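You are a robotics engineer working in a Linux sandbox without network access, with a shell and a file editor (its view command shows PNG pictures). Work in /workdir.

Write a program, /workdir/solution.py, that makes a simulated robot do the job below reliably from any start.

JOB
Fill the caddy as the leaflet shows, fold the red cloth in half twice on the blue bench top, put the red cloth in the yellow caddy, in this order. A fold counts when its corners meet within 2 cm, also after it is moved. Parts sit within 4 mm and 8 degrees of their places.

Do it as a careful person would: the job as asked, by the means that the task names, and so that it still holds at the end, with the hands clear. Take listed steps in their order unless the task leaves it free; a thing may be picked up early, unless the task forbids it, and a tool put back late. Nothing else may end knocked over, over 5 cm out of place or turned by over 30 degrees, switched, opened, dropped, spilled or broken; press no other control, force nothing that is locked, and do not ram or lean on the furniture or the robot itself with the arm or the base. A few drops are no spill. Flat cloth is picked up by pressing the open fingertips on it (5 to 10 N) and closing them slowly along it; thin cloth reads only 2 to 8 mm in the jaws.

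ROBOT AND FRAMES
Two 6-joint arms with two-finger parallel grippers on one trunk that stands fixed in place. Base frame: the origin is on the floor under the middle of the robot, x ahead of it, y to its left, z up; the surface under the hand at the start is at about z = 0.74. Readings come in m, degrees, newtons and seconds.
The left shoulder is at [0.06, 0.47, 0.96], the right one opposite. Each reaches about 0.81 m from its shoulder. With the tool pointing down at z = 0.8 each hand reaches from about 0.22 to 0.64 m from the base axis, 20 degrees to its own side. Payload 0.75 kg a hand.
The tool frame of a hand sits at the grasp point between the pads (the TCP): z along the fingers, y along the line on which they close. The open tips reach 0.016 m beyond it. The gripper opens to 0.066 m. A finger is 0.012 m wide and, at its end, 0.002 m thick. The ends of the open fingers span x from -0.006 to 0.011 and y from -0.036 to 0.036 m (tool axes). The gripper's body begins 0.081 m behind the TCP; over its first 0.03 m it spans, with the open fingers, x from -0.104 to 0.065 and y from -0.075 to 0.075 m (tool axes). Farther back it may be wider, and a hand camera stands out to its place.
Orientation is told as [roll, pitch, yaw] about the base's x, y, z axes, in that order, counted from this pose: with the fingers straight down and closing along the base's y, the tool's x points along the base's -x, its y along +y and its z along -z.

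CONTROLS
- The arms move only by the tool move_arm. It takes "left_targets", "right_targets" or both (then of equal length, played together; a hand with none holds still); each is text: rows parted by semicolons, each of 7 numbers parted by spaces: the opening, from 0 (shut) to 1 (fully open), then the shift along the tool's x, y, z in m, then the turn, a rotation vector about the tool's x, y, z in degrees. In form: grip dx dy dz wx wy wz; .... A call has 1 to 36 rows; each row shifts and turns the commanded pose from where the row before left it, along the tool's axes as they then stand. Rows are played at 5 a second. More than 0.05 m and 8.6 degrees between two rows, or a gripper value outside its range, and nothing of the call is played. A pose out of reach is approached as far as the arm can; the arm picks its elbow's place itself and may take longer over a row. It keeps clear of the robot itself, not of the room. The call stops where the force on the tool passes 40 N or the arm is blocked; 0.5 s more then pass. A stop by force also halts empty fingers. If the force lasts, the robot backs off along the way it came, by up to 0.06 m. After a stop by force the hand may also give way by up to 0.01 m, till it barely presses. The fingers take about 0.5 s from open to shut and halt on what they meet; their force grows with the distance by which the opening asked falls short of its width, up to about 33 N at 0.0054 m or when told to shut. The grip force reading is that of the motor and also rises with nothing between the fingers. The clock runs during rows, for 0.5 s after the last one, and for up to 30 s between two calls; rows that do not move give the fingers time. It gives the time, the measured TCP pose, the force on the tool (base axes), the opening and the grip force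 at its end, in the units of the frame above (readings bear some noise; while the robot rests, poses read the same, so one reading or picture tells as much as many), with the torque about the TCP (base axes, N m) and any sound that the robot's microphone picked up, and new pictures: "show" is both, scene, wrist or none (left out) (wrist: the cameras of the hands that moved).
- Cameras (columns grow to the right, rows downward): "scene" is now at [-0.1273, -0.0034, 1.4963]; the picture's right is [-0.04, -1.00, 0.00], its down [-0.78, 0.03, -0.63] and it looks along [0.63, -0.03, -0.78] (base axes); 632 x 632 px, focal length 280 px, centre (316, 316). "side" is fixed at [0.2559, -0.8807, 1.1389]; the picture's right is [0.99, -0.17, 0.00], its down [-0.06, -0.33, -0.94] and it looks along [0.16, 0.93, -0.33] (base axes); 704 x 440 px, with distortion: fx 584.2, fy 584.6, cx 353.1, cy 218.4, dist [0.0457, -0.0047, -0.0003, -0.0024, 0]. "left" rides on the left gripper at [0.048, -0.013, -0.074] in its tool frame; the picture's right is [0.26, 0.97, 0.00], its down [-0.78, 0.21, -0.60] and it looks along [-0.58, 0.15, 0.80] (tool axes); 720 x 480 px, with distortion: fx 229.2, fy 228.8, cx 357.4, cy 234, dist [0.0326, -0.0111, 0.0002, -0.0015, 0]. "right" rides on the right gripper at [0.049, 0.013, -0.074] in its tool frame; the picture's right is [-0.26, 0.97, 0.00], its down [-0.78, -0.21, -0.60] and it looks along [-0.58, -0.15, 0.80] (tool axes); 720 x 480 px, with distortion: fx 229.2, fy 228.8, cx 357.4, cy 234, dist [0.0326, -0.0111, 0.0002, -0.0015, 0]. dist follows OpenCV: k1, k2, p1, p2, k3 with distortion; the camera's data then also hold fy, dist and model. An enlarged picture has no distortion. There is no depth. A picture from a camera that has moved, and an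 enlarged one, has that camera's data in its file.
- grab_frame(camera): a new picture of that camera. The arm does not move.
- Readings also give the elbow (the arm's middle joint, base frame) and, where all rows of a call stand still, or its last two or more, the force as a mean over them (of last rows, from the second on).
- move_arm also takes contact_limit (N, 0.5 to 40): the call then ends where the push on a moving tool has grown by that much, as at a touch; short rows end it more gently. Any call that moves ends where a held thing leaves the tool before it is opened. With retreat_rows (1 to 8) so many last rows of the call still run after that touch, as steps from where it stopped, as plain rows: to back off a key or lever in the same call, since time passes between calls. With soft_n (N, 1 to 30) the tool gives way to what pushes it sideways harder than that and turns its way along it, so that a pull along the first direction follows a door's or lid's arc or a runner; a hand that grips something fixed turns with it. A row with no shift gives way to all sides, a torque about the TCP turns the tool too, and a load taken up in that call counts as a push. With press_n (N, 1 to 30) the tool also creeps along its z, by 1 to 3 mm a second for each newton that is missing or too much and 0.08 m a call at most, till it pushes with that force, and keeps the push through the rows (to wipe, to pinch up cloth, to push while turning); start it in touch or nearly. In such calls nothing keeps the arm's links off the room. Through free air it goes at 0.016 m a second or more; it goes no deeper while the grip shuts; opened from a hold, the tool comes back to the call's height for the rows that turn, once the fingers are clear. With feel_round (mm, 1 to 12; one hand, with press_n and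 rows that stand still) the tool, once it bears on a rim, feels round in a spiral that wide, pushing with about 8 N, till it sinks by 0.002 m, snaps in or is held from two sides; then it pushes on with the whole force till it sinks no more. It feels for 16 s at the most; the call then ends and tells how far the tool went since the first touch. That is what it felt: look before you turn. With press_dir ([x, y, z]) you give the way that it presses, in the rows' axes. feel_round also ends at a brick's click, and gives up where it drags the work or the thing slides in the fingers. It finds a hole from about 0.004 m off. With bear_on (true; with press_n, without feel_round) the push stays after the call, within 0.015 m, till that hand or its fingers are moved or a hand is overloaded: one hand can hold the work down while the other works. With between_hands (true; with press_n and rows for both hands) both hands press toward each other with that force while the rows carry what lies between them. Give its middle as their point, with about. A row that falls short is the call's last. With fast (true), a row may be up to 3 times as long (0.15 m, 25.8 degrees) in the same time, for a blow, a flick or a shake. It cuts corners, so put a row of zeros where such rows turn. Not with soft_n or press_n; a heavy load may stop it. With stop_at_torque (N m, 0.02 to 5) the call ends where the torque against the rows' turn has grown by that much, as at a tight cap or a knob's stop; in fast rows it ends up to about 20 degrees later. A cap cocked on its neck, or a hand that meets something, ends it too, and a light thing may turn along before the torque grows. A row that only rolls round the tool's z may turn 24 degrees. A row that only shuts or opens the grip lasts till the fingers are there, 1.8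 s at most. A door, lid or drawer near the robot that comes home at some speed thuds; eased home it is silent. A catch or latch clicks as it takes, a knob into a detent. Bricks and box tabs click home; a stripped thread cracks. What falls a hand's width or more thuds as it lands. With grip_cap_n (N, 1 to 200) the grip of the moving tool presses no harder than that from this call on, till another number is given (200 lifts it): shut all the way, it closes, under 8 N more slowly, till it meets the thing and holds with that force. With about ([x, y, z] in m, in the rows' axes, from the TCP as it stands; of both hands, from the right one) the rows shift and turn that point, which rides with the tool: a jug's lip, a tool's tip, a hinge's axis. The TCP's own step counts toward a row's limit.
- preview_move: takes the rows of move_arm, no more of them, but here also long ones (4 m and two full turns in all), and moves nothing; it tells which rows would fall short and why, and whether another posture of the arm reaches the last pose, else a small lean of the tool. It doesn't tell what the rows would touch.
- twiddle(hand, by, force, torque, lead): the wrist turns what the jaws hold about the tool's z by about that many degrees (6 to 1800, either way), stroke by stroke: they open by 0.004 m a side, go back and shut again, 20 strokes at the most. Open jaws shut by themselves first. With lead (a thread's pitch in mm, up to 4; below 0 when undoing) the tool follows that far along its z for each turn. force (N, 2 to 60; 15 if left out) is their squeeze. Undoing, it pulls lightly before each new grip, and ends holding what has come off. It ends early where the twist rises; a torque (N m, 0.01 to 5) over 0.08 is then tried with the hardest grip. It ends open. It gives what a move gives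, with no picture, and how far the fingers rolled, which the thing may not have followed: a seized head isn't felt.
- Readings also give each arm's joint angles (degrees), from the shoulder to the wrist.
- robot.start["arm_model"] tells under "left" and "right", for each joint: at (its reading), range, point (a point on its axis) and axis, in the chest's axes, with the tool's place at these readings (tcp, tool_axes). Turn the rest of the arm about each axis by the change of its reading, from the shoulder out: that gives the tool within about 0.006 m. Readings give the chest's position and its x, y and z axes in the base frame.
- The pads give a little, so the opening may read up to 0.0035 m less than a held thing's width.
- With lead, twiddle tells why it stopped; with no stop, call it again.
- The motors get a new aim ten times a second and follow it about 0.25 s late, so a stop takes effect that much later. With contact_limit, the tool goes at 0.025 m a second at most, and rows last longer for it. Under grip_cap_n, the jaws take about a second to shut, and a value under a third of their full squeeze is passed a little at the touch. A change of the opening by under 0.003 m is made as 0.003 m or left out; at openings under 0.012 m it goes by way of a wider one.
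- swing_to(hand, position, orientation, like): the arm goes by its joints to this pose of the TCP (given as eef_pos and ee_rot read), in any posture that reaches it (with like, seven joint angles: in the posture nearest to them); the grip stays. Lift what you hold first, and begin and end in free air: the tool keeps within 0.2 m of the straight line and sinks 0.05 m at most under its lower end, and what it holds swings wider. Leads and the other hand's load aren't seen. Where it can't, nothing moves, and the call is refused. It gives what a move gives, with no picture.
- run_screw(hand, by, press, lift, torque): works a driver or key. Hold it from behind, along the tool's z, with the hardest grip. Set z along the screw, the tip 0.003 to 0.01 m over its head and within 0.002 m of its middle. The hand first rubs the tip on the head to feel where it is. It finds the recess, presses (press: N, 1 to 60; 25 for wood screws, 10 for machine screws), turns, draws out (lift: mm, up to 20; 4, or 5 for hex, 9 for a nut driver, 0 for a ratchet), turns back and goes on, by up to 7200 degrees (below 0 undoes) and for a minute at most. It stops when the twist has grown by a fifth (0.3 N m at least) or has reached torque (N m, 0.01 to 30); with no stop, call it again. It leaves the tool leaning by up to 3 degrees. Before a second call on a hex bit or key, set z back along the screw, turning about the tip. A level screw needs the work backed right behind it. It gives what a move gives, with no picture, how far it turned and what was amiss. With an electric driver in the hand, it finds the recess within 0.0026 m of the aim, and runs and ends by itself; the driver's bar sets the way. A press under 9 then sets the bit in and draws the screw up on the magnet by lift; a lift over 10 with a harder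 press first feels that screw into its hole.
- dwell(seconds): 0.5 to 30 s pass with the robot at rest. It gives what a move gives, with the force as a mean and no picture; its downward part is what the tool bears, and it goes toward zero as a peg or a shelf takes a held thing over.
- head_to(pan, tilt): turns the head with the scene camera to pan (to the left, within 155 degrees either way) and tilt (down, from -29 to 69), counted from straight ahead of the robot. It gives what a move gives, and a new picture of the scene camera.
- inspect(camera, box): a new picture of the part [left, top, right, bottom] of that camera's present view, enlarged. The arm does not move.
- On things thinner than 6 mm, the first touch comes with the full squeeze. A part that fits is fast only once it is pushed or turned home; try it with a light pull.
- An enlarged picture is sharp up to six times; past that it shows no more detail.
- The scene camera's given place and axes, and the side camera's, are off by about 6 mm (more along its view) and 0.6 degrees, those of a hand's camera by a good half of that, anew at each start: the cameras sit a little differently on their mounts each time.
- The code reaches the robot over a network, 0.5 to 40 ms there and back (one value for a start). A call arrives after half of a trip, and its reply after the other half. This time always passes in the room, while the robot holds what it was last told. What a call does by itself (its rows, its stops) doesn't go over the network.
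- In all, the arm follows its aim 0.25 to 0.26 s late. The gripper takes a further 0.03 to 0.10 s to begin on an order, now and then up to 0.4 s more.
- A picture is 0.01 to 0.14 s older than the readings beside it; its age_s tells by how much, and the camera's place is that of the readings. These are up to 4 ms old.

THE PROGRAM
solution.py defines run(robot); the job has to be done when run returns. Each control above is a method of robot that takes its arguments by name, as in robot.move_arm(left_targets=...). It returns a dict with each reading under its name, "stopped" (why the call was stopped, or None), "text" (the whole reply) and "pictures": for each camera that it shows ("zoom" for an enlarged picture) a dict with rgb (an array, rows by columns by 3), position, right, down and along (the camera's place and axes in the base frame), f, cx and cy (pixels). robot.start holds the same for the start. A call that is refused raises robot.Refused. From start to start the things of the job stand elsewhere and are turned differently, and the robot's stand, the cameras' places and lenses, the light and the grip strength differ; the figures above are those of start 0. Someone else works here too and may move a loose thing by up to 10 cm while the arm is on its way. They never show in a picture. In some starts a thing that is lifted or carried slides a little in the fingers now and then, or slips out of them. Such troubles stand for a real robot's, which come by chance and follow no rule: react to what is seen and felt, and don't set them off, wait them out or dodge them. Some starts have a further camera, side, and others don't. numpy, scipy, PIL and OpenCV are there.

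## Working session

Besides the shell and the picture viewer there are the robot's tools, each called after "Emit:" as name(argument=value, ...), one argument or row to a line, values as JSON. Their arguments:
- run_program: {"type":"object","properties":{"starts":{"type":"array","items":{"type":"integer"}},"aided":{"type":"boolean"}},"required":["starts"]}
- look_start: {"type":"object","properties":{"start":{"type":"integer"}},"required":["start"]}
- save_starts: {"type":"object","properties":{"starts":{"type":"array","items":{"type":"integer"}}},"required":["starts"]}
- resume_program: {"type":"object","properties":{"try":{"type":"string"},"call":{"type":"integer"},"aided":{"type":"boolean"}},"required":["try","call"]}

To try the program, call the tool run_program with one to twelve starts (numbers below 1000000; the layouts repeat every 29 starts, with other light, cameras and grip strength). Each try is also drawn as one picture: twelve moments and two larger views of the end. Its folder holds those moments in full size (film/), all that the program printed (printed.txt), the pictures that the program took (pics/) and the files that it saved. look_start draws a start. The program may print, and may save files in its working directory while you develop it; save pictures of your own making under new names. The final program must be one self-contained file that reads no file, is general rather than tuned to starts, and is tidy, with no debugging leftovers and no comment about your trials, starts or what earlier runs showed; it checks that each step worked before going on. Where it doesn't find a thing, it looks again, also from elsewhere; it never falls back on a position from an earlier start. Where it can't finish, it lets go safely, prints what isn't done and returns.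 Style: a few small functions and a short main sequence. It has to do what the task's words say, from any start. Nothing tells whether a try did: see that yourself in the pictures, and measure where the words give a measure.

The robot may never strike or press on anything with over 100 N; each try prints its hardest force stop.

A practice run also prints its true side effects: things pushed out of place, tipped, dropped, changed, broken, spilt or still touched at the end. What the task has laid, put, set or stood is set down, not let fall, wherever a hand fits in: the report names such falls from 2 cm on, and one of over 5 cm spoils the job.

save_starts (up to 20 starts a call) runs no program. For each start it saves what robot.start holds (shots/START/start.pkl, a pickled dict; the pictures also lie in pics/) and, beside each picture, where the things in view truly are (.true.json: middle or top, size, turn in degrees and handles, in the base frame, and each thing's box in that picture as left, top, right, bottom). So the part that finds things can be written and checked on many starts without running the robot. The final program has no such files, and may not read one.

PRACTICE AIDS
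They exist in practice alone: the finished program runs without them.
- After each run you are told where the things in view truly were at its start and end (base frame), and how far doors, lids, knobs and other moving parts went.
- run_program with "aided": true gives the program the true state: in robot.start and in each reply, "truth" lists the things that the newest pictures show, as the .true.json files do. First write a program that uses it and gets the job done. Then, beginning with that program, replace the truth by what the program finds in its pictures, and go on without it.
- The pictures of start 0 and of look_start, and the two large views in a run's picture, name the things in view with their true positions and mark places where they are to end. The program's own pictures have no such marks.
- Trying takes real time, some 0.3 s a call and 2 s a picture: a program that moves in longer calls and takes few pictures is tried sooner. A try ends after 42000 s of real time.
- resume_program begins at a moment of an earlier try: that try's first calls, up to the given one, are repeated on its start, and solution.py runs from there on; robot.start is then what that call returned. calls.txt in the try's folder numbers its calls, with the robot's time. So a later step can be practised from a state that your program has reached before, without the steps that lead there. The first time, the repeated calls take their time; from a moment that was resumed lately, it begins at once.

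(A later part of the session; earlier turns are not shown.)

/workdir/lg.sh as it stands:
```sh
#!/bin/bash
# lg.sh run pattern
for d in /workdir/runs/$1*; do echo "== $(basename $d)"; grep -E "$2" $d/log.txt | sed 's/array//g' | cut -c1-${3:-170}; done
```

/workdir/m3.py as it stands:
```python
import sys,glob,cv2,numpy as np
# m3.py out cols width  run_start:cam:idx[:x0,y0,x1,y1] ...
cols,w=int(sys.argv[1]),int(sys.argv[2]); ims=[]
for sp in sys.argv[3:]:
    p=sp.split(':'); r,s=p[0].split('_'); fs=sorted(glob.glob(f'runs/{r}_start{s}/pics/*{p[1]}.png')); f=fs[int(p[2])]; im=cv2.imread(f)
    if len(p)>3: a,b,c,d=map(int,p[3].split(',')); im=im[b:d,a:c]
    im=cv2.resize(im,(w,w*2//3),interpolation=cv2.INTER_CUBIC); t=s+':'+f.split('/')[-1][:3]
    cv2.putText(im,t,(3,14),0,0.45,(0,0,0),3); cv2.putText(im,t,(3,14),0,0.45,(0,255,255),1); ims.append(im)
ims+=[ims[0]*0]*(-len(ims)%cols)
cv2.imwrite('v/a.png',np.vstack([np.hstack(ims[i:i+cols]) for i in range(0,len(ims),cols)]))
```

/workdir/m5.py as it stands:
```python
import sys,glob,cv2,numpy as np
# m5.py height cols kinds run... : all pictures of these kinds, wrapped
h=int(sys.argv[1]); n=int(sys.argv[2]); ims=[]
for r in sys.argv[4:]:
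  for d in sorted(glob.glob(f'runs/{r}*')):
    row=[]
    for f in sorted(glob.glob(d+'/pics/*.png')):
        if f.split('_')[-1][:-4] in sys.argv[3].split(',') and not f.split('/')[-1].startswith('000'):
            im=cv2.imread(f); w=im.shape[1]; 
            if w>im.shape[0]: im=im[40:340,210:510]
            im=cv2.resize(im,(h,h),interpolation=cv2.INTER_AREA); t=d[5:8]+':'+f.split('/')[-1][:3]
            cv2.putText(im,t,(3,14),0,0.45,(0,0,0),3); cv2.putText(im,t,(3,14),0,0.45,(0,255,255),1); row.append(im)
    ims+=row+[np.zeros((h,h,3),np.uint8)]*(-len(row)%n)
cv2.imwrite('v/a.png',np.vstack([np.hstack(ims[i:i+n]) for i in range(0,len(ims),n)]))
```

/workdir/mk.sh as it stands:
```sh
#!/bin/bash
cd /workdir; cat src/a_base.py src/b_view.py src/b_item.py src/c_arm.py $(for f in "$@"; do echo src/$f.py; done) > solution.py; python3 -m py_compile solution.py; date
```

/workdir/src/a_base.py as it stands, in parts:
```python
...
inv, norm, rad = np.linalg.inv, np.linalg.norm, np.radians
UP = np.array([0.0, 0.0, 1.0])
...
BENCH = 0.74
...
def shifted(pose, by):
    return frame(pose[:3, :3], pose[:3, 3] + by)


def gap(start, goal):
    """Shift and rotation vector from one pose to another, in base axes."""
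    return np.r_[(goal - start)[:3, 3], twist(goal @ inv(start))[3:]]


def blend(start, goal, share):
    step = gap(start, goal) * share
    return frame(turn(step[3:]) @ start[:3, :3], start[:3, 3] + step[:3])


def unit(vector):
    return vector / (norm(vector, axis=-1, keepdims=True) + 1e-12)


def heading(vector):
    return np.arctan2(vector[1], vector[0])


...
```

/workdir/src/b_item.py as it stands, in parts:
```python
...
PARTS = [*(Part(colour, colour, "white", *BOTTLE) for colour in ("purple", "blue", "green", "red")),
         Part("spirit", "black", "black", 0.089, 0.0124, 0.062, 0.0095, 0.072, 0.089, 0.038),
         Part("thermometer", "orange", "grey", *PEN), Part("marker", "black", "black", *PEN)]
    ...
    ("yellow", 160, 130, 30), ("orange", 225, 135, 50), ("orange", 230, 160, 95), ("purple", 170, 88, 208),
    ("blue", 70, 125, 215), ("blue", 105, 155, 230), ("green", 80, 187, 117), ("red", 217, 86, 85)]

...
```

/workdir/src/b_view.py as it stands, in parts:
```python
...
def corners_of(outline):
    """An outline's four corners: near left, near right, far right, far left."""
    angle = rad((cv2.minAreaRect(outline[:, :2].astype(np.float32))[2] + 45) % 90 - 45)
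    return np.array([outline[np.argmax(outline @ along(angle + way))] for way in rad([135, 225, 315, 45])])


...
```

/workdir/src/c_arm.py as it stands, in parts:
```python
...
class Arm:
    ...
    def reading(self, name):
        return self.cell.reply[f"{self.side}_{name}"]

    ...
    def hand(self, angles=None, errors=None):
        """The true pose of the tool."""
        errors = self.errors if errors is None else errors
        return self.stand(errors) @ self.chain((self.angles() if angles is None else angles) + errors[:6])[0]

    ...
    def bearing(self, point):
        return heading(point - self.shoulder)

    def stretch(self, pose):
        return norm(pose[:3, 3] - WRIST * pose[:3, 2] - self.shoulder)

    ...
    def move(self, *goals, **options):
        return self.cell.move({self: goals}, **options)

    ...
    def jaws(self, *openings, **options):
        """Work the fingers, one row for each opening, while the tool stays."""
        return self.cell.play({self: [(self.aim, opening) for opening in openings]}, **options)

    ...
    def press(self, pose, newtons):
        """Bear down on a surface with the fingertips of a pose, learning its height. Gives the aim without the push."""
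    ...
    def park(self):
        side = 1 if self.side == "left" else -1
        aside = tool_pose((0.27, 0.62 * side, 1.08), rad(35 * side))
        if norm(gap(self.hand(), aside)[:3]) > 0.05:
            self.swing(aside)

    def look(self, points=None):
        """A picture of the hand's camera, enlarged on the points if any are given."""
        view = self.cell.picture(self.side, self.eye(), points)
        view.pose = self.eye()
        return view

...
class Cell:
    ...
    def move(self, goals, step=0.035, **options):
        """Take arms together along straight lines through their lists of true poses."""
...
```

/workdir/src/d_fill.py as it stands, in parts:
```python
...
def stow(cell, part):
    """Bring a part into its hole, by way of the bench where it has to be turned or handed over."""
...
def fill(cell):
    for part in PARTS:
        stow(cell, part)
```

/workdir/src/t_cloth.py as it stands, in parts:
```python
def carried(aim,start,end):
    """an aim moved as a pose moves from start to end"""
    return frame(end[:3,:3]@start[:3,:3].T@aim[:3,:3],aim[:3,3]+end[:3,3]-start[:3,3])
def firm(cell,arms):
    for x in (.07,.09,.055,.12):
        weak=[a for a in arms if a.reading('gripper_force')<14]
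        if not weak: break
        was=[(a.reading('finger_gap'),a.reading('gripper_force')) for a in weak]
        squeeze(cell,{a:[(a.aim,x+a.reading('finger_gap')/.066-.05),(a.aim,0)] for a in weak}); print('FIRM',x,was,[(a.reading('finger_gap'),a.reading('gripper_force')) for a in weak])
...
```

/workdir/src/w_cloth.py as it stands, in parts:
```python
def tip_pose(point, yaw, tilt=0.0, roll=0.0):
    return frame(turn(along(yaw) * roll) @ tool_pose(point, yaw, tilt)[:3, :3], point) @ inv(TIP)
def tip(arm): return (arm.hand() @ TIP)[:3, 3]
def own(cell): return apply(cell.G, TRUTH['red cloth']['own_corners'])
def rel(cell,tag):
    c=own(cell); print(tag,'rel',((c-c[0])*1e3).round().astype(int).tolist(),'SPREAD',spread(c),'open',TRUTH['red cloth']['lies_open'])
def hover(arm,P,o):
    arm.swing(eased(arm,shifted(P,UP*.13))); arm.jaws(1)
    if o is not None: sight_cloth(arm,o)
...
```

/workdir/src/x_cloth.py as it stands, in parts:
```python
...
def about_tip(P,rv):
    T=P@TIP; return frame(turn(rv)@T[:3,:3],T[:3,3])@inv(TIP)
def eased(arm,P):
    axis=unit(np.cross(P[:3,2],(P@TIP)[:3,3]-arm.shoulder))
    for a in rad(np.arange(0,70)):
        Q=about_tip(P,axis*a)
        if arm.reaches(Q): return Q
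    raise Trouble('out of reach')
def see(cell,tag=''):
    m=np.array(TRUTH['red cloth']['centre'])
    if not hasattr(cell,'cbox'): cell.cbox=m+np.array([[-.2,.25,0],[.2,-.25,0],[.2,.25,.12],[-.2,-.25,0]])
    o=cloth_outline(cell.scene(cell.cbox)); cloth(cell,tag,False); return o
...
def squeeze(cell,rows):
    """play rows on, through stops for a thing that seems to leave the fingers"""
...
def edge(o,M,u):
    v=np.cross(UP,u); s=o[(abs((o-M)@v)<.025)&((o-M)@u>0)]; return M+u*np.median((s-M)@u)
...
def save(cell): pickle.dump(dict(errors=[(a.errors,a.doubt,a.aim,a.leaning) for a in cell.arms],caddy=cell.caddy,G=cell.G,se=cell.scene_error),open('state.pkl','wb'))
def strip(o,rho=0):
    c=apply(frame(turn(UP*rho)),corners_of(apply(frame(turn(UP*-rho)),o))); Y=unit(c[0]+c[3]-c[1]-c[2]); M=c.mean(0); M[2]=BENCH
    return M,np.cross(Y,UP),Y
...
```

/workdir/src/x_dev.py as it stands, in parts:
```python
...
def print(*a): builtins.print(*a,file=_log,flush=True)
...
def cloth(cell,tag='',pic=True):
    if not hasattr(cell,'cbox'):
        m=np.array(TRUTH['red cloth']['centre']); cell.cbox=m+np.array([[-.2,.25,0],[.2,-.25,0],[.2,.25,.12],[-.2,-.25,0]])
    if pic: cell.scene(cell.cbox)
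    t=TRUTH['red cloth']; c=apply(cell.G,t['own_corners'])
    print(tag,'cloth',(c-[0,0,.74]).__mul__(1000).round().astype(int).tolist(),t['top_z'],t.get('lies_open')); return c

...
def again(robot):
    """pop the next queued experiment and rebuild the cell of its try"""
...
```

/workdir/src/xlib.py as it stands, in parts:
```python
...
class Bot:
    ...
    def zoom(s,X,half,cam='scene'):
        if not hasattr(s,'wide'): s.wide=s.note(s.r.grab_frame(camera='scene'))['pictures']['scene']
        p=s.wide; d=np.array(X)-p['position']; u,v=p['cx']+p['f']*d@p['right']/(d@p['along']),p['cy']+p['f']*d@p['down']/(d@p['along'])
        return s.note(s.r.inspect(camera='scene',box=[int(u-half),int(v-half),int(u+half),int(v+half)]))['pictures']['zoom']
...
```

View /workdir/v/a.png

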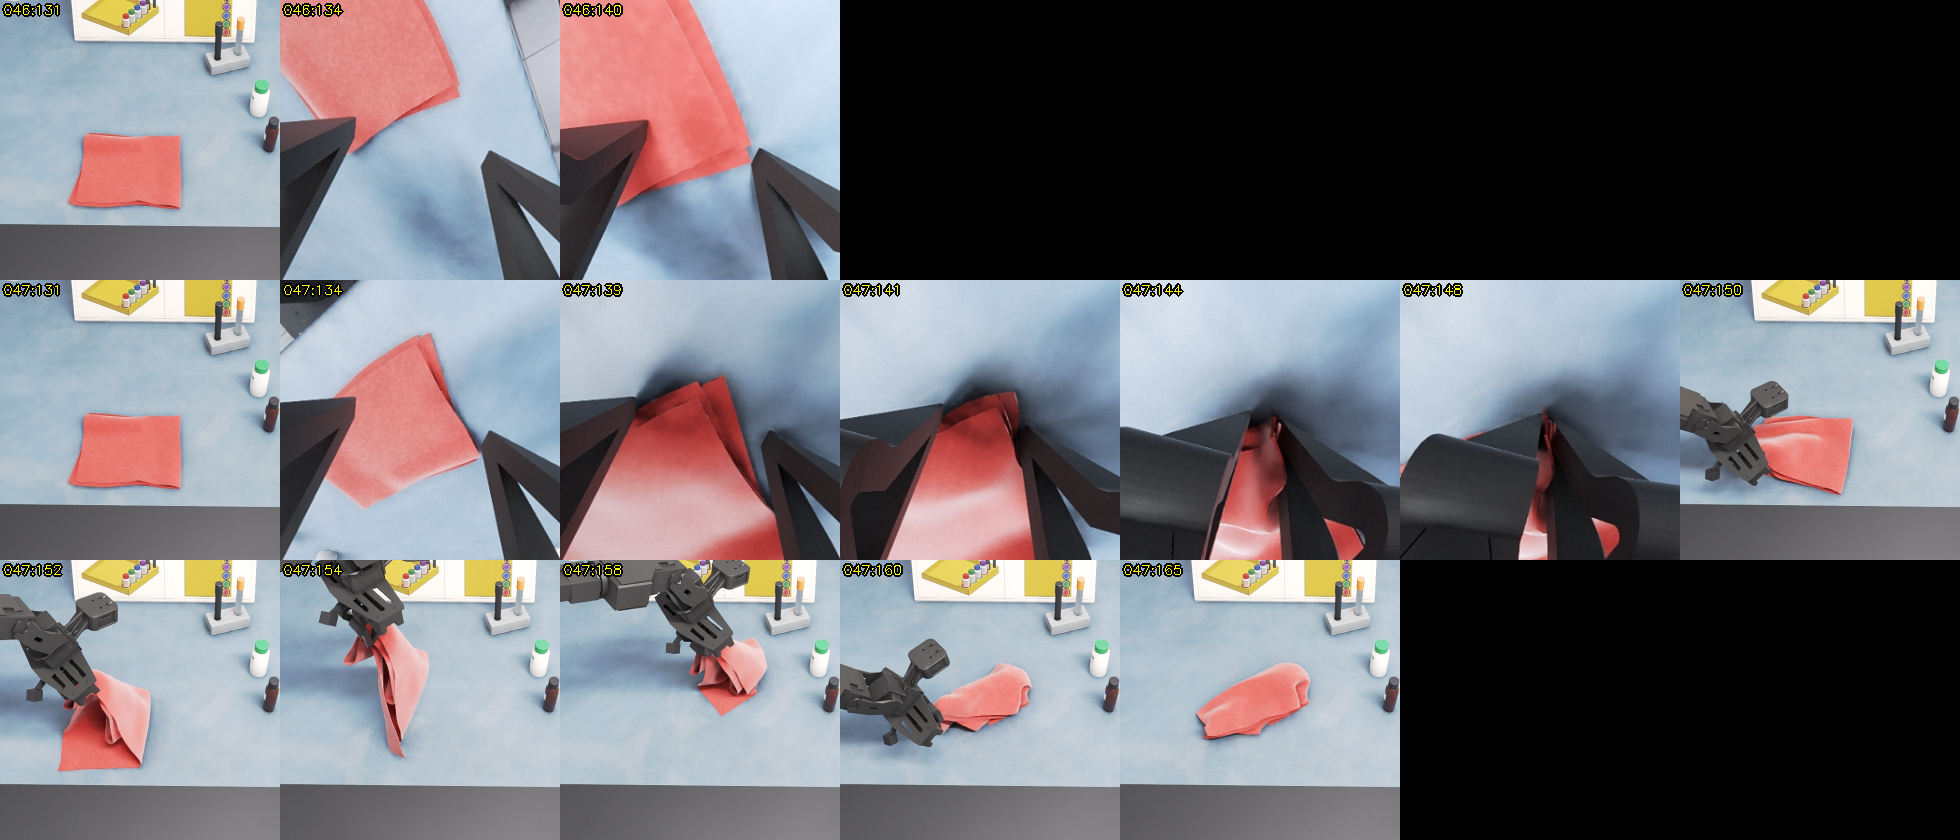

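```bash
cd /workdir; cat >> src/t_cloth.py <<'E'
def scoop4(cell,a,E,u,w0=.046,h=.005,clear=.005,n=5,cap=14,end=.012,pics=0):
    yaw=heading(u)-np.pi/2; side=1
    if np.cos(yaw-a.bearing(E))<0: yaw+=np.pi; side=-1
    I=E+u*(w0-clear); I[2]=BENCH+h
    def pose(w,t):
        r=min(np.arcsin(min(1,h/w)),rad(cap))
        return tip_pose(I-(u*np.cos(r)+UP*np.sin(r))*w/2+UP*.008*np.sin(t),yaw,t,r*side)
    t=next(t for t in rad(np.arange(0,45,1)) if max(a.stretch(pose(w,t)) for w in (w0,end))<.575)
    P=pose(w0,t); a.grip=w0/.066; a.move(shifted(P,UP*.03)); light=a.press(P,n); pushed=a.aim; e=[(gap(P,a.hand())*U).round(1)[:3].tolist(),a.reading('force')]
    ws=np.linspace(w0,end,int((w0-end)/.0035)+1)[1:]
    for part in np.array_split(ws,2):
        squeeze(cell,{a:[(shifted(carried(pushed,P,pose(w,t)),-UP*.0002*(i%2)),w/.066) for i,w in enumerate(part)]}); e+=[(gap(pose(part[-1],t),a.hand())*U).round(1)[:3].tolist(),a.reading('force')]
        if pics: a.look()
    Q=pose(end,t); L=carried(light,P,Q); half=blend(a.aim,L,.5)
    squeeze(cell,{a:[(half,end/.066),(half,0),(half,0)]}); firm(cell,[a]); squeeze(cell,{a:[(L,0)]})
    print('SCOOP h',h,'n',n,'tilt',round(np.degrees(t)),'gap',a.reading('finger_gap'),a.reading('gripper_force'),e,(gap(Q,a.hand())*U).round(1)[:3])
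    return Q
def series(cell,o,trials):
    R=cell.right
    for i,(dy,k) in enumerate(trials):
        M,X,Y=strip(o); E=edge(o,M+Y*dy,-X); E[2]=BENCH
        hover(R,tip_pose(E+X*.02,heading(Y),rad(20)),o if i==0 else None)
        try:
            Q=scoop4(cell,R,E,X,**k); R.move(eased(R,shifted(Q,UP*.02)),step=.01); R.look()
            R.move(eased(R,shifted(Q,UP*.003-X*.008)),step=.01)
        except Trouble as t: print(t); R.stopped=False
        squeeze(cell,{R:[(R.aim,x) for x in (.3,.5,.7,.8,.8)]}); R.move(eased(R,shifted(R.hand(),UP*.05-X*.01)),step=.02); R.park(); o=see(cell)
E
cat > src/r2.py <<'E'
@guarded
def run(robot):
    cell,kw=again(robot); cell.cbox=np.array([[.22,.28,.74],[.45,0,.74],[.45,.28,.76],[.22,0,.74]])
    globals()[kw.pop('f')](cell,see(cell),**kw)
E
rm -f q/*; echo "[('043_start23',dict(f='series',trials=[(0.01,dict(h=.005,pics=1)),(.01,dict(h=.006)),(.01,dict(h=.007,pics=1)),(.01,dict(h=.004)),(.01,dict(h=.0085)),(.01,dict(h=.006,n=3))]))]" > queue.txt; ./mk.sh x_dev x_cloth w_cloth v_cloth u_cloth t_cloth r2
```

```text
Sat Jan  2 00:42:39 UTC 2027
```

Emit:
resume_program(
  try="043_start23",
  call=105,
  aided=true,
)

```text
start 23: the program ran to its end; ended at 273 s after 117 calls; force stops 0; side effects: none; picture: runs/048_start23/film.png
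truly, at the start (base frame, m): red capped bottle middle [0.268, -0.536, 0.782], turned 158.0 degrees; green capped bottle middle [0.476, -0.12, 0.782], turned 154.0 degrees; blue capped bottle middle [0.276, -0.342, 0.782], turned -62.0 degrees; purple capped bottle middle [0.237, -0.421, 0.782], turned -87.0 degrees; small spirit bottle middle [0.385, -0.136, 0.785], turned 146.0 degrees; thermometer case middle [0.615, -0.082, 0.807], turned -71.0 degrees; black labelling marker middle [0.599, -0.037, 0.807], turned -71.0 degrees; red cloth middle [0.385, 0.134, 0.741], its own corners [[0.227, 0.329, 0.741], [0.236, -0.053, 0.742], [0.534, -0.055, 0.741], [0.526, 0.327, 0.741]], 100% lying open; blue bench top top [0.56, 0.005, 0.74], turned -90.0 degrees; yellow caddy top [0.453, -0.36, 0.745], turned 12.0 degrees; pen stand middle [0.607, -0.06, 0.755], turned -71.0 degrees; yellow caddy middle [0.48, -0.354, 0.757], turned 12.0 degrees; leaflet middle [0.773, 0.085, 0.873], turned -90.0 degrees
truly, at the end (base frame, m): red capped bottle middle [0.268, -0.536, 0.782], turned 158.0 degrees; green capped bottle middle [0.476, -0.12, 0.782], turned 154.0 degrees; blue capped bottle middle [0.276, -0.342, 0.782], turned -62.0 degrees; purple capped bottle middle [0.237, -0.421, 0.782], turned -87.0 degrees; small spirit bottle middle [0.385, -0.136, 0.785], turned 146.0 degrees; thermometer case middle [0.615, -0.082, 0.807], turned -71.0 degrees; black labelling marker middle [0.599, -0.037, 0.807], turned -71.0 degrees; red cloth middle [0.341, 0.094, 0.746], its own corners [[0.366, 0.203, 0.743], [0.335, 0.212, 0.741], [0.302, 0.204, 0.741], [0.362, 0.19, 0.741]], 30% lying open; blue bench top top [0.56, 0.005, 0.74], turned -90.0 degrees; yellow caddy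 top [0.453, -0.36, 0.745], turned 12.0 degrees
```

```bash
cd /workdir; ./lg.sh 048 '.' 260 | tail -n +4; python3 m5.py 220 9 zoom,right,left 048
```

```text
sight right 76 167 [ 1.9  0.5 -0.5 -0.2  0.  -0.1]
STOP 149.6 stopped in row 5 (right hand): the held thing left the tool; the commanded pose is now the measured one
SCOOP h 0.005 n 5 tilt 26 gap 0.0026 23.0 [[1.2, 0.6, -0.6], [2.9, 8.7, 10.9], [-4.3, 2.6, -0.3], [3.0, 10.2, 4.5], [-6.0, 2.9, -1.4], [0.3, 3.2, 2.6]] [-1.8  6.8  5. ]
 cloth [[294, 248, 3], [282, 234, 3], [295, 226, 6], [300, 236, 1]] 0.772 0.28
SCOOP h 0.006 n 5 tilt 28 gap 0.0043 23.1 [[-0.2, -1.6, -0.4], [3.9, 9.7, 14.0], [-18.1, 2.9, -0.3], [-6.7, -1.3, 19.3], [-10.1, 0.1, -2.0], [-5.5, -3.2, 14.0]] [-2.9  0.7 -0.9]
 cloth [[331, 236, 3], [308, 231, 1], [312, 220, 4], [332, 223, 1]] 0.768 0.28
SCOOP h 0.007 n 5 tilt 29 gap 0.0037 23.2 [[-1.5, 2.2, -0.3], [0.4, 0.0, 10.0], [-14.6, 6.9, -0.2], [-6.3, -9.4, 11.6], [-11.6, 5.9, -3.2], [-0.8, 4.0, 9.3]] [-4.6  5.5 -0.5]
 cloth [[348, 231, 3], [324, 235, 1], [294, 222, 1], [348, 218, 1]] 0.763 0.3
FIRM 0.07 [(0.0066, 13.8)] [(0.006, 23.3)]
SCOOP h 0.004 n 5 tilt 32 gap 0.0048 22.2 [[0.1, 1.2, 0.0], [-3.3, -10.4, 13.1], [-3.6, 3.4, 0.3], [-3.2, -9.9, 11.3], [-7.4, 5.3, -0.4], [-5.1, -10.6, 12.6]] [-4.2  6.1  2.2]
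 cloth [[347, 229, 3], [322, 226, 1], [299, 220, 1], [347, 216, 1]] 0.764 0.29
SCOOP h 0.0085 n 5 tilt 29 gap 0.0112 21.2 [[-0.6, -0.9, 0.0], [3.5, 9.3, 15.9], [-12.8, 5.2, -1.8], [1.8, 15.2, 12.9], [-17.4, 6.5, -4.8], [0.5, 20.2, 11.5]] [-9.   3.2 -4.3]
 cloth [[359, 226, 3], [330, 223, 1], [306, 220, 1], [358, 212, 1]] 0.767 0.29
SCOOP h 0.006 n 3 tilt 28 gap 0.01 19.9 [[0.5, 2.1, -0.0], [1.9, 2.5, 9.0], [-8.9, 6.4, 0.7], [-6.0, -9.8, 7.0], [-8.7, 6.4, -2.4], [-2.8, 0.2, 7.6]] [-4.8  5.  -1.3]
 cloth [[378, 215, 3], [347, 225, 1], [314, 217, 1], [374, 202, 1]] 0.764 0.3
```

View /workdir/v/a.png

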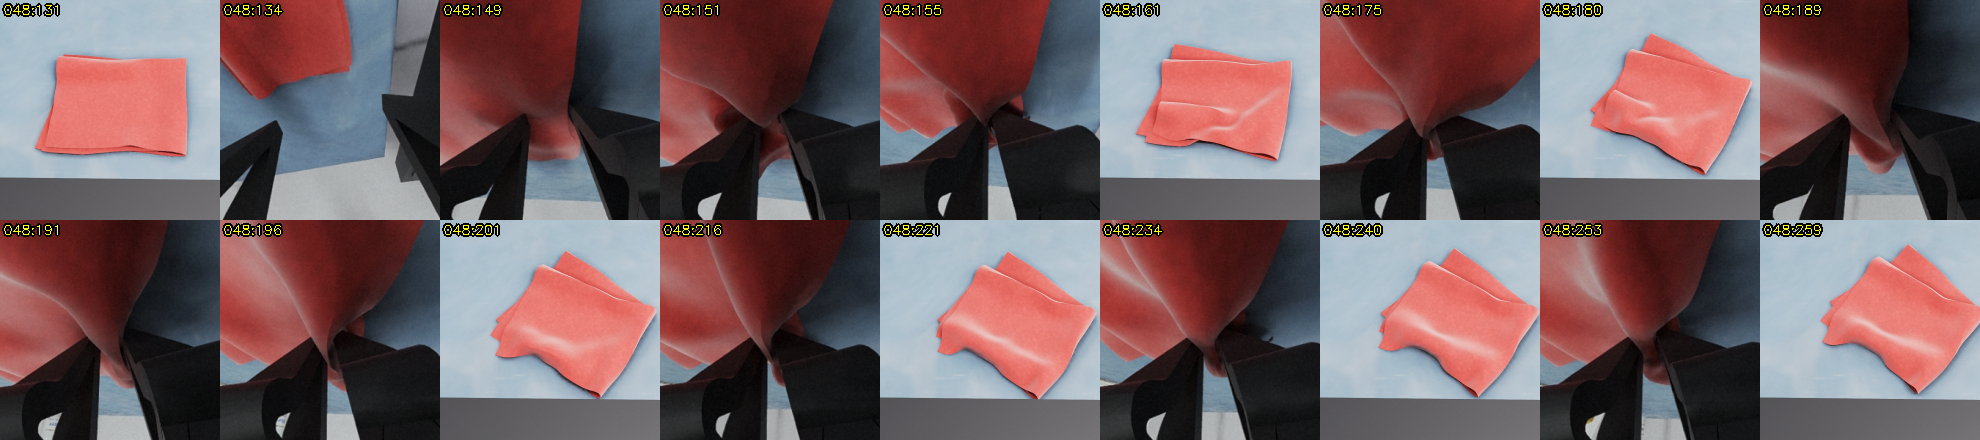

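```bash
cd /workdir; python3 m3.py 3 620 048_23:right:2:200,60,520,273 048_23:right:3:200,60,520,273 048_23:right:4:200,60,520,273 048_23:right:6:200,60,520,273 045_23:left:2:200,60,520,273 042_23:left:2:200,60,520,273; ls runs/048_start23/pics | tr '\n' ' ' | cut -c1-300; ls runs/046_start23/film
```

```text
130_scene.json 130_scene.png 131_zoom.json 131_zoom.png 134_right.json 134_right.png 149_right.json 149_right.png 151_right.json 151_right.png 155_right.json 155_right.png 161_zoom.json 161_zoom.png 175_right.json 175_right.png 180_zoom.json 180_zoom.png 189_right.json 189_right.png 191_right.json 1
00_130s.png
01_130s.png
02_134s.png
03_134s.png
04_134s.png
05_134s.png
06_142s.png
07_142s.png
08_142s.png
09_142s.png
10_143s.png
11_143s.png
```

View /workdir/v/a.png

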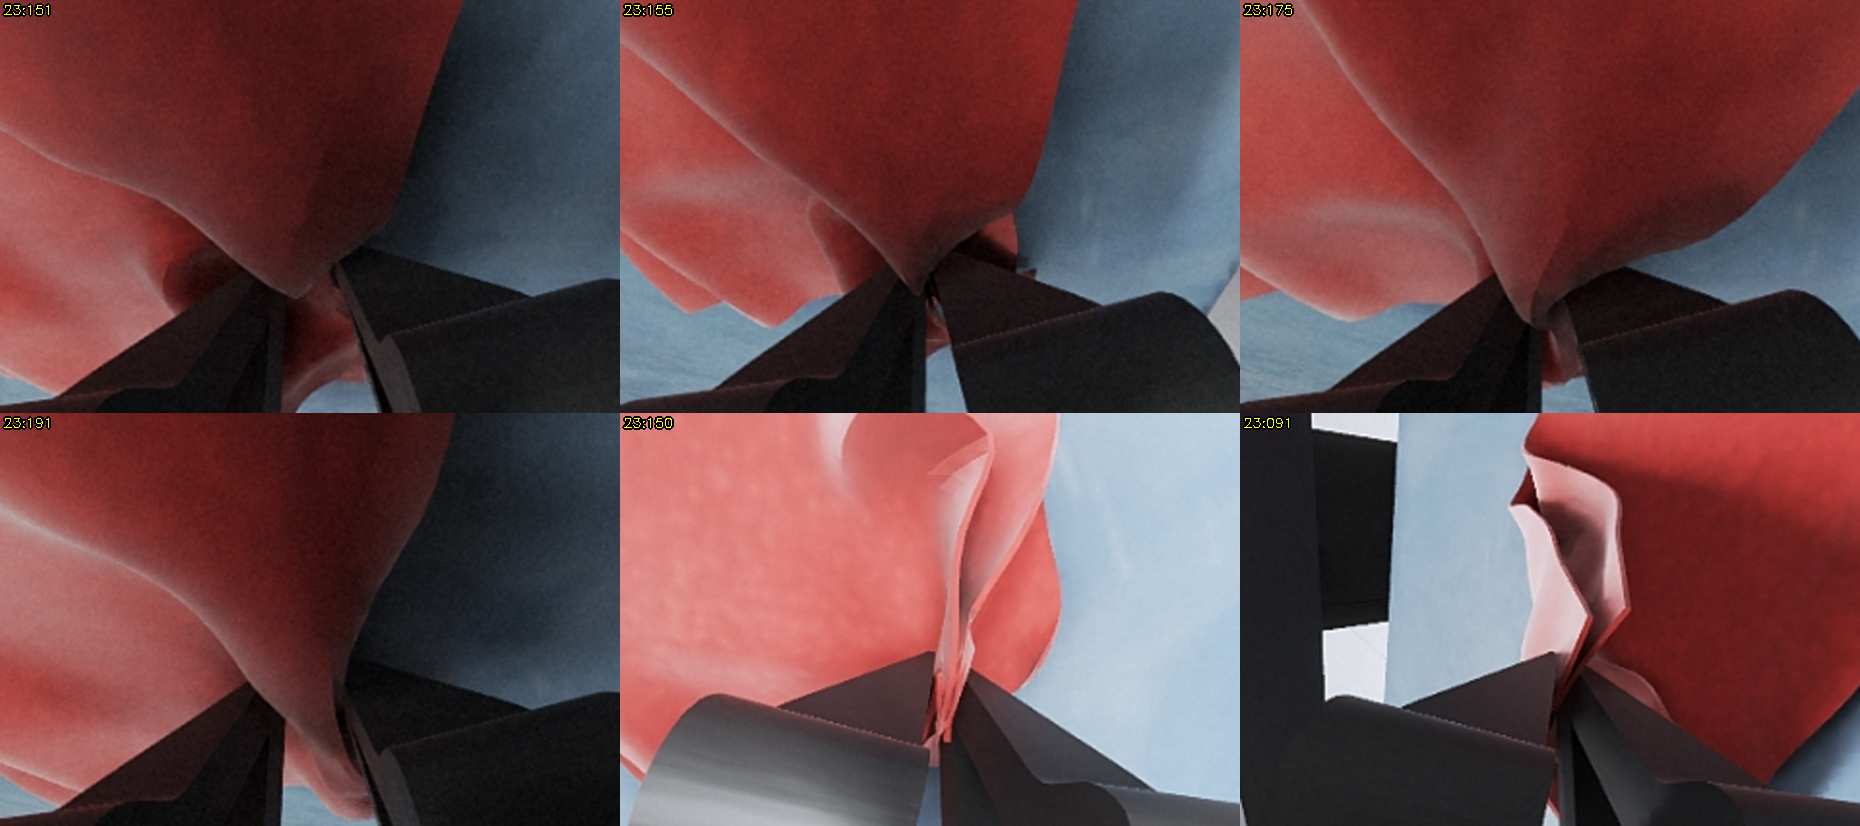

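```bash
cd /workdir; cat >> src/t_cloth.py <<'E'
def hang2(cell,o,inset=.02,top=.25,flip=1,lean=35,**k):
    a=cell.left; M,X,Y=strip(o); c=corners_of(o); c[:,2]=BENCH; E=edge(o,c[0]+X*inset-Y*.03,Y); E[2]=BENCH
    hover(a,tip_pose(E-Y*.02,heading(X)),o); Q=scoop4(cell,a,E,-Y,pics=1,**k); a.look(); cloth(cell,'shut',False)
    p=tip(a); p[2]=BENCH; print('corner-tip',((own(cell)-tip(a))*1e3).round().tolist()); u=unit(.14*X-.16*Y); yaw=heading(X)
    def at(s,z,lean=0,turned=1): return eased(a,about_tip(tip_pose(p+u*s+UP*z,yaw+rad(41)*turned),np.cross(u,UP)*rad(lean)))
    a.move(at(0,.03,10,0),step=.02); cloth(cell,'lift'); a.look()
    a.move(at(.01,.09,10,.4),at(.04,.15,10,.8),step=.02); cloth(cell,'lift2')
    a.move(at(.09,top),step=.02); cloth(cell,'hang'); rel(cell,'hang'); print(tip(a),a.reading('finger_gap'))
    s0,w=(.03,1) if flip else (.26,-1)
    a.move(at(s0,top),step=.02); a.move(at(s0+w*.02,.19),at(s0+w*.08,.15,-w*lean*.4),step=.015); cloth(cell,'drag')
    a.move(at(s0+w*.14,.1,-w*lean*.8),at(s0+w*.19,.05,-w*lean),at(s0+w*.23,.014,-w*lean),step=.015); cloth(cell,'laid'); rel(cell,'laid')
    a.jaws(.2,.3,.3); a.move(at(s0+w*.26,.04,-w*lean),at(s0+w*.27,.14),step=.02); a.park(); cloth(cell,'in'); rel(cell,'in')
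E
sed -i 's/cell.cbox=np.array(.*/cell.cbox=np.array([[.22,.48,.74],[.55,.1,.74],[.45,.4,.95],[.22,.1,.9]])/' src/r2.py
rm -f q/*; echo "[('042_start23',dict(state='040_start23',f='hang2',h=.0075,w0=.055,n=6,cap=20))]" > queue.txt; ./mk.sh x_dev x_cloth w_cloth v_cloth u_cloth t_cloth r2
```

```text
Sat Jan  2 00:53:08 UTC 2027
```

Emit:
resume_program(
  try="042_start23",
  call=88,
  aided=true,
)

```text
start 23: the program ran to its end; ended at 125 s after 10 calls; force stops 1, the hardest at 52 N; side effects: tap cloth is still touched; picture: runs/049_start23/film.png
truly, at the start (base frame, m): red capped bottle middle [0.268, -0.536, 0.782], turned 158.0 degrees; green capped bottle middle [0.476, -0.12, 0.782], turned 154.0 degrees; blue capped bottle middle [0.276, -0.342, 0.782], turned -62.0 degrees; purple capped bottle middle [0.237, -0.421, 0.782], turned -87.0 degrees; small spirit bottle middle [0.385, -0.136, 0.785], turned 146.0 degrees; thermometer case middle [0.615, -0.082, 0.807], turned -71.0 degrees; black labelling marker middle [0.599, -0.037, 0.807], turned -71.0 degrees; red cloth middle [0.385, 0.134, 0.741], its own corners [[0.227, 0.329, 0.741], [0.236, -0.053, 0.742], [0.534, -0.055, 0.741], [0.526, 0.327, 0.741]], 100% lying open; blue bench top top [0.56, 0.005, 0.74], turned -90.0 degrees; yellow caddy top [0.453, -0.36, 0.745], turned 12.0 degrees; pen stand middle [0.607, -0.06, 0.755], turned -71.0 degrees; yellow caddy middle [0.48, -0.354, 0.757], turned 12.0 degrees; leaflet middle [0.773, 0.085, 0.873], turned -90.0 degrees
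truly, at the end (base frame, m): red capped bottle middle [0.268, -0.536, 0.782], turned 158.0 degrees; green capped bottle middle [0.476, -0.12, 0.782], turned 154.0 degrees; blue capped bottle middle [0.276, -0.342, 0.782], turned -62.0 degrees; purple capped bottle middle [0.237, -0.421, 0.782], turned -87.0 degrees; small spirit bottle middle [0.385, -0.136, 0.785], turned 146.0 degrees; thermometer case middle [0.615, -0.082, 0.807], turned -71.0 degrees; black labelling marker middle [0.599, -0.037, 0.807], turned -71.0 degrees; red cloth middle [0.357, 0.32, 0.745], its own corners [[0.288, 0.413, 0.743], [0.284, 0.409, 0.747], [0.29, 0.409, 0.749], [0.296, 0.407, 0.741]], 27% lying open; blue bench top top [0.56, 0.005, 0.74], turned -90.0 degrees; yellow caddy top [0.453, -0.36, 0.745], turned 12.0 degrees
```

```bash
cd /workdir; ./lg.sh 049 '.' 260 | tail -n +4; python3 m5.py 300 6 zoom,right,left 049
```

```text
sight left 71 113 [ 0.5  1.  -0.5  0.1  0.1 -0.1]
STOP 124.9 stopped in row 5 (left hand): the force on the tool passed its limit at 52 N (the readings are from after the stop); the commanded pose is now the measured one
on.py", line 1170, in scoop4
    squeeze(cell,{a:[(shifted(carried(pushed,P,pose(w,t)),-UP*.0002*(i%2)),w/.066) for i,w in enumerate(part)]}); e+=[(gap(pose(part[-1],t),a.hand())*U).round(1)[:3].tolist(),a.reading('force')]
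    ~~~~~~~^^^^^^^^^^^^^^^^^^^^^^^^^^^^^^^^^^^^^^^^^^^^^^^^^^^^^^^^^^^^^^^^^^^^^^^^^^^^^^^^^^^^^^^^^^^^^^^^^^^^^
  File "solution.py", line 833, in squeeze
    try: return cell.play(rows)
                ~~~~~~~~~^^^^^^
  File "solution.py", line 691, in play
    raise Trouble(reply["stopped"])
<run_path>.Trouble: stopped in row 5 (left hand): the force on the tool passed its limit at 52 N (the readings are from after the stop); the commanded pose is now the measured one
```

View /workdir/v/a.png

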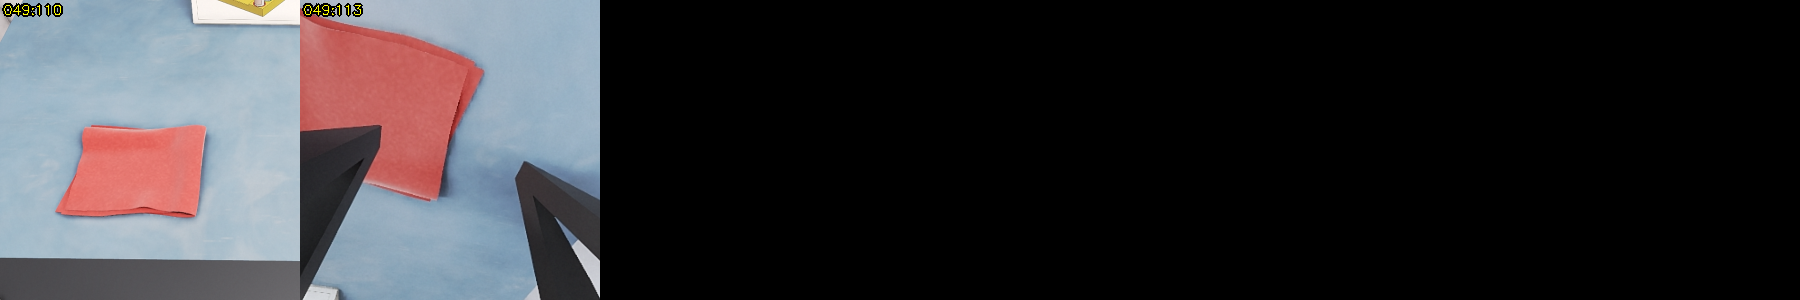

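```bash
cd /workdir; cat > src/r3.py <<'E'
@guarded
def run(robot):
    cell,kw=again(robot)
    for a in cell.arms: a.grip=1
    fill(cell); save(cell)
E
rm -f q/*; echo "[('043_start23',dict())]" > queue.txt; ./mk.sh d_fill x_dev r3
```

```text
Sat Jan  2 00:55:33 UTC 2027
```

Emit:
resume_program(
  try="043_start23",
  call=105,
  aided=true,
)

```text
start 23: the program ran to its end; ended at 494 s after 329 calls; force stops 0; side effects: none; picture: runs/050_start23/film.png
truly, at the start (base frame, m): red capped bottle middle [0.268, -0.536, 0.782], turned 158.0 degrees; green capped bottle middle [0.476, -0.12, 0.782], turned 154.0 degrees; blue capped bottle middle [0.276, -0.342, 0.782], turned -62.0 degrees; purple capped bottle middle [0.237, -0.421, 0.782], turned -87.0 degrees; small spirit bottle middle [0.385, -0.136, 0.785], turned 146.0 degrees; thermometer case middle [0.615, -0.082, 0.807], turned -71.0 degrees; black labelling marker middle [0.599, -0.037, 0.807], turned -71.0 degrees; red cloth middle [0.385, 0.134, 0.741], its own corners [[0.227, 0.329, 0.741], [0.236, -0.053, 0.742], [0.534, -0.055, 0.741], [0.526, 0.327, 0.741]], 100% lying open; blue bench top top [0.56, 0.005, 0.74], turned -90.0 degrees; yellow caddy top [0.453, -0.36, 0.745], turned 12.0 degrees; pen stand middle [0.607, -0.06, 0.755], turned -71.0 degrees; yellow caddy middle [0.48, -0.354, 0.757], turned 12.0 degrees; leaflet middle [0.773, 0.085, 0.873], turned -90.0 degrees
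truly, at the end (base frame, m): red capped bottle middle [0.597, -0.43, 0.787], turned 13.0 degrees; green capped bottle middle [0.588, -0.384, 0.787], turned 12.0 degrees; blue capped bottle middle [0.578, -0.338, 0.787], turned 11.0 degrees; purple capped bottle middle [0.569, -0.292, 0.787], turned 12.0 degrees; small spirit bottle middle [0.385, -0.136, 0.785], turned 146.0 degrees; thermometer case middle [0.615, -0.082, 0.807], turned -71.0 degrees; black labelling marker middle [0.599, -0.037, 0.807], turned -71.0 degrees; red cloth middle [0.327, 0.131, 0.744], its own corners [[0.26, 0.233, 0.743], [0.256, 0.223, 0.743], [0.262, 0.219, 0.746], [0.268, 0.221, 0.741]], 27% lying open; blue bench top top [0.56, 0.005, 0.74], turned -90.0 degrees; yellow caddy top [0.452, -0.36, 0.745], turned 12.0 degrees
```

```bash
cd /workdir; ./lg.sh 050 'seated|left |trying|Trouble|plan' 160; tail -4 runs/050_start23/calls.txt; grep swing_to runs/050_start23/calls.txt | tail -1
```

```text
== 050_start23
plan right [ 0.579 -0.281  0.745] [  0. 290. 389.]
left purple 0.1
seated purple [0.88] (([ 0.1, -0.1,  0.5]), 0, 0)
plan right [ 0.589 -0.327  0.745] [ 0. 10. 83.]
left blue -0.1
seated blue [0.88] (([-0.1, -0.1,  0.5]), 1, 0)
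plan right [ 0.598 -0.373  0.745] [  0. 150.   9.]
left green -0.2
seated green [0.88] (([ 0.6, -0.1,  0.5]), 0, 0)
plan right [ 0.608 -0.419  0.745] [   0.   20. -125.]
left red 0.4
seated red [0.24] (([-0.6, -0. ,  0.5]), -1, 0)
plan right [ 0.477 -0.426  0.745] [  0.   0. 485.]
plan right [ 0.608 -0.419  0.745] [   0.   10. -116.]
left red 0.1
seated red [0.158] (([ 0.4, -1. ,  0.5]), 0, 0)
plan right [ 0.477 -0.426  0.745] [  0. 350. 475.]
plan right [ 0.608 -0.419  0.745] [  0. 110. -15.]
left red -0.5
seated red [0.165] (([ 0.4, -0. ,  0.5]), -2, 0)
plan right [ 0.477 -0.426  0.745] [  0. 250. 375.]
plan right [ 0.608 -0.419  0.745] [  0. 110. -17.]
left red 0.1
seated red [0.154] (([ 1.4, -0.1,  0.5]), -1, 0)
    raise Trouble(f"the {part.name} isn't in its hole")
<run_path>.Trouble: the red isn't in its hole
431 491.8 s move_arm
432 493.7 s swing_to
433 493.7 s inspect
434 493.9 s inspect
432 493.7 s swing_to
```

```bash
cd /workdir; python3 m3.py 2 500 050_23:zoom:-1 050_23:zoom:-2; python3 - <<'E'
import cv2,glob
f=sorted(glob.glob('runs/050_start23/pics/*zoom.png'))[-1]; im=cv2.imread(f)[...,::-1]; print(f,im.shape); print(im[220:300:12,290:350:15].reshape(-1,3).tolist())
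E
```

```text
runs/050_start23/pics/481_zoom.png (632, 632, 3)
[[191, 204, 215], [190, 203, 213], [194, 204, 216], [188, 201, 211], [189, 203, 213], [188, 201, 212], [195, 206, 215], [194, 205, 215], [190, 202, 213], [189, 202, 213], [207, 201, 211], [210, 151, 152], [190, 203, 211], [188, 201, 211], [245, 140, 133], [246, 141, 135], [190, 204, 213], [167, 102, 110], [246, 133, 126], [248, 143, 136], [203, 207, 210], [164, 61, 59], [214, 76, 57], [223, 87, 67], [215, 212, 208], [231, 227, 223], [222, 86, 65], [236, 100, 76]]
```

View /workdir/v/a.png

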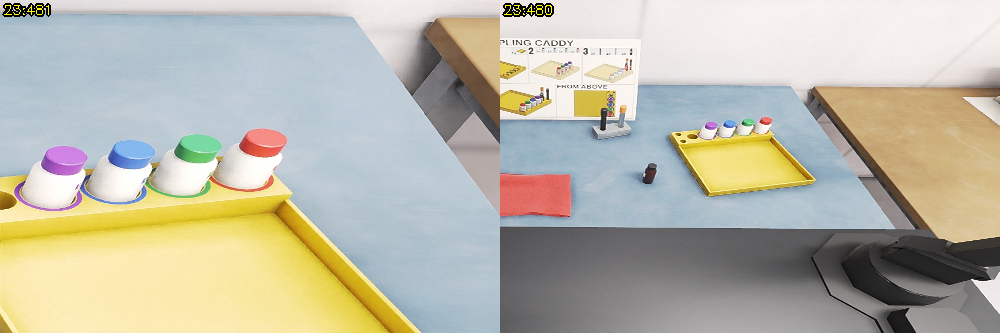

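```bash
cd /workdir; sed -i 's/("green", 80, 187, 117), ("red", 217, 86, 85)\]/("green", 80, 187, 117), ("red", 217, 86, 85),\n    ("red", 225, 135, 133)]/' src/b_item.py; cat > src/r3.py <<'E'
@guarded
def run(robot):
    cell,kw=again(robot)
    for a in cell.arms: a.grip=1
    for p in PARTS[4:]: stow(cell,p)
    save(cell)
E
rm -f q/*; echo "[('050_start23',dict(state='043_start23'))]" > queue.txt; ./mk.sh d_fill x_dev x_cloth r3
```

```text
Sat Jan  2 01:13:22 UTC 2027
```

Emit:
resume_program(
  try="050_start23",
  call=432,
  aided=true,
)

```text
start 23: the program ran to its end; ended at 644 s after 139 calls; force stops 0; side effects: none; picture: runs/051_start23/film.png
truly, at the start (base frame, m): red capped bottle middle [0.268, -0.536, 0.782], turned 158.0 degrees; green capped bottle middle [0.476, -0.12, 0.782], turned 154.0 degrees; blue capped bottle middle [0.276, -0.342, 0.782], turned -62.0 degrees; purple capped bottle middle [0.237, -0.421, 0.782], turned -87.0 degrees; small spirit bottle middle [0.385, -0.136, 0.785], turned 146.0 degrees; thermometer case middle [0.615, -0.082, 0.807], turned -71.0 degrees; black labelling marker middle [0.599, -0.037, 0.807], turned -71.0 degrees; red cloth middle [0.385, 0.134, 0.741], its own corners [[0.227, 0.329, 0.741], [0.236, -0.053, 0.742], [0.534, -0.055, 0.741], [0.526, 0.327, 0.741]], 100% lying open; blue bench top top [0.56, 0.005, 0.74], turned -90.0 degrees; yellow caddy top [0.453, -0.36, 0.745], turned 12.0 degrees; pen stand middle [0.607, -0.06, 0.755], turned -71.0 degrees; yellow caddy middle [0.48, -0.354, 0.757], turned 12.0 degrees; leaflet middle [0.773, 0.085, 0.873], turned -90.0 degrees
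truly, at the end (base frame, m): red capped bottle middle [0.597, -0.43, 0.787], turned 13.0 degrees; green capped bottle middle [0.588, -0.384, 0.787], turned 12.0 degrees; blue capped bottle middle [0.578, -0.338, 0.787], turned 11.0 degrees; purple capped bottle middle [0.569, -0.292, 0.787], turned 12.0 degrees; small spirit bottle middle [0.561, -0.256, 0.789], turned 12.0 degrees; thermometer case middle [0.538, -0.231, 0.807], turned -70.0 degrees; black labelling marker middle [0.494, -0.185, 0.763], turned 2.0 degrees; red cloth middle [0.327, 0.131, 0.744], its own corners [[0.26, 0.233, 0.743], [0.256, 0.223, 0.743], [0.262, 0.219, 0.746], [0.268, 0.221, 0.741]], 27% lying open; blue bench top top [0.56, 0.005, 0.74], turned -90.0 degrees; yellow caddy top [0.452, -0.36, 0.745], turned 12.0 degrees
```

```bash
cd /workdir; ./lg.sh 051 'seated|left |trying|Trouble|plan' 160; grep swing_to runs/051_start23/calls.txt | tail -1
```

```text
== 051_start23
plan right [ 0.571 -0.244  0.745] [  0.  50. -85.]
left spirit 0.3
seated spirit [0.986] (([0.4, 0.1, 0.5]), 0, 0)
plan right [ 0.36 -0.18  0.74] [ 36.  30. 400.]
plan right [ 0.548 -0.218  0.745] [ 0. 40. 32.]
left thermometer 2.7
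seated thermometer [0.619] (([0. , 0.8, 0.5]), 82, 0)
plan right [ 0.36 -0.18  0.74] [ 42.  40. 400.]
    raise Trouble(f"the {part.name} is lying")
<run_path>.Trouble: the marker is lying
568 641.0 s swing_to
```

```bash
cd /workdir; tail -32 runs/051_start23/log.txt | cut -c1-170 | head -26; grep -n swing_to runs/051_start23/calls.txt | tail -5 | tr '\n' ' '; tail -32 runs/051_start23/calls.txt | tr '\n' ' '; python3 m3.py 4 480 051_23:right:-3 051_23:right:-2 051_23:right:-1 051_23:zoom:-8 051_23:zoom:-5 051_23:zoom:-4 051_23:zoom:-3 051_23:zoom:-2 2>/dev/null || python3 m3.py 4 480 051_23:zoom:-8 051_23:zoom:-7 051_23:zoom:-6 051_23:zoom:-5 051_23:zoom:-4 051_23:zoom:-3 051_23:zoom:-2 051_23:zoom:-1
```

```text
TEXT 624.5 right hand out of reach, approached as far as the arm can: row 1 (row 1: the arm can't take that pose from this posture; short by 0.006 m and 2.0 degrees)
  low [-3.9  5.1 39.9] 0.002 1.1 [0.1, -0.4, 1.0]
  low [-4.5  3.3 36.5] 0.002 0.0 [-0.2, 0.1, 1.0]
  low [-4.8  2.  33.9] 0.002 0.0 [2.1, -0.6, 2.5]
  low [-2.1  2.3 33.7] 0.002 1.0 [1.1, 0.7, 3.4]
  low [-1.3  1.3 31.4] 0.002 0.6 [0.5, 1.9, 5.4]
  low [-2.2  1.1 29.6] 0.002 0.7 [0.5, 0.9, 5.5]
  low [-1.3 -0.5 28.6] 0.002 1.3 [1.1, 0.3, 4.8]
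  low [-1.4 -0.6 28.4] 0.002 2.5 [0.8, 1.4, 5.2]
  low [ 0.3 -0.1 26.6] 0.002 1.9 [1.2, -1.8, 5.0]
  low [-0.5  1.6 25.9] 0.002 3.1 [2.6, -0.5, 5.0]
  low [-0.7  0.9 23.5] 0.002 2.7 [0.4, 0.4, 5.6]
  low [-1.6  0.7 21.9] 0.002 2.8 [-0.1, -1.8, 3.8]
  low [-1.3  1.  21.7] 0.002 4.0 [-2.7, -2.9, 9.6]
  low [-0.2  1.6 21.6] 0.002 5.4 [-2.7, -1.6, 11.6]
over 167 1.3
cand marker 0.34 0.28 True [ 0.54  -0.233  0.74 ]
cand marker 0.29 0.83 False [ 0.476 -0.134  0.764]
Traceback (most recent call last):
  File "solution.py", line 1054, in run
    try: f(robot)
         ~^^^^^^^
  File "solution.py", line 1248, in run
    for p in PARTS[4:]: stow(cell,p)
                        ~~~~^^^^^^^^
  File "solution.py", line 998, in stow
497:497 566.0 s swing_to 500:500 569.6 s swing_to 534:534 603.5 s swing_to 539:539 608.9 s swing_to 568:568 641.0 s swing_to 540 609.8 s move_arm 541 609.9 s inspect 542 611.3 s move_arm 543 612.0 s move_arm 544 613.1 s move_arm 545 615.7 s move_arm 546 619.6 s move_arm 547 621.4 s move_arm 548 621.4 s inspect 549 623.1 s move_arm 550 623.1 s inspect 551 624.5 s move_arm 552 625.5 s move_arm 553 626.2 s move_arm 554 627.0 s move_arm 555 627.8 s move_arm 556 628.5 s move_arm 557 629.2 s move_arm 558 630.0 s move_arm 559 630.7 s move_arm 560 631.4 s move_arm 561 632.2 s move_arm 562 632.9 s move_arm 563 633.6 s move_arm 564 634.4 s move_arm 565 635.1 s move_arm 566 636.2 s move_arm 567 638.7 s move_arm 568 641.0 s swing_to 569 641.0 s inspect 570 643.5 s inspect 571 643.9 s inspect 
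```

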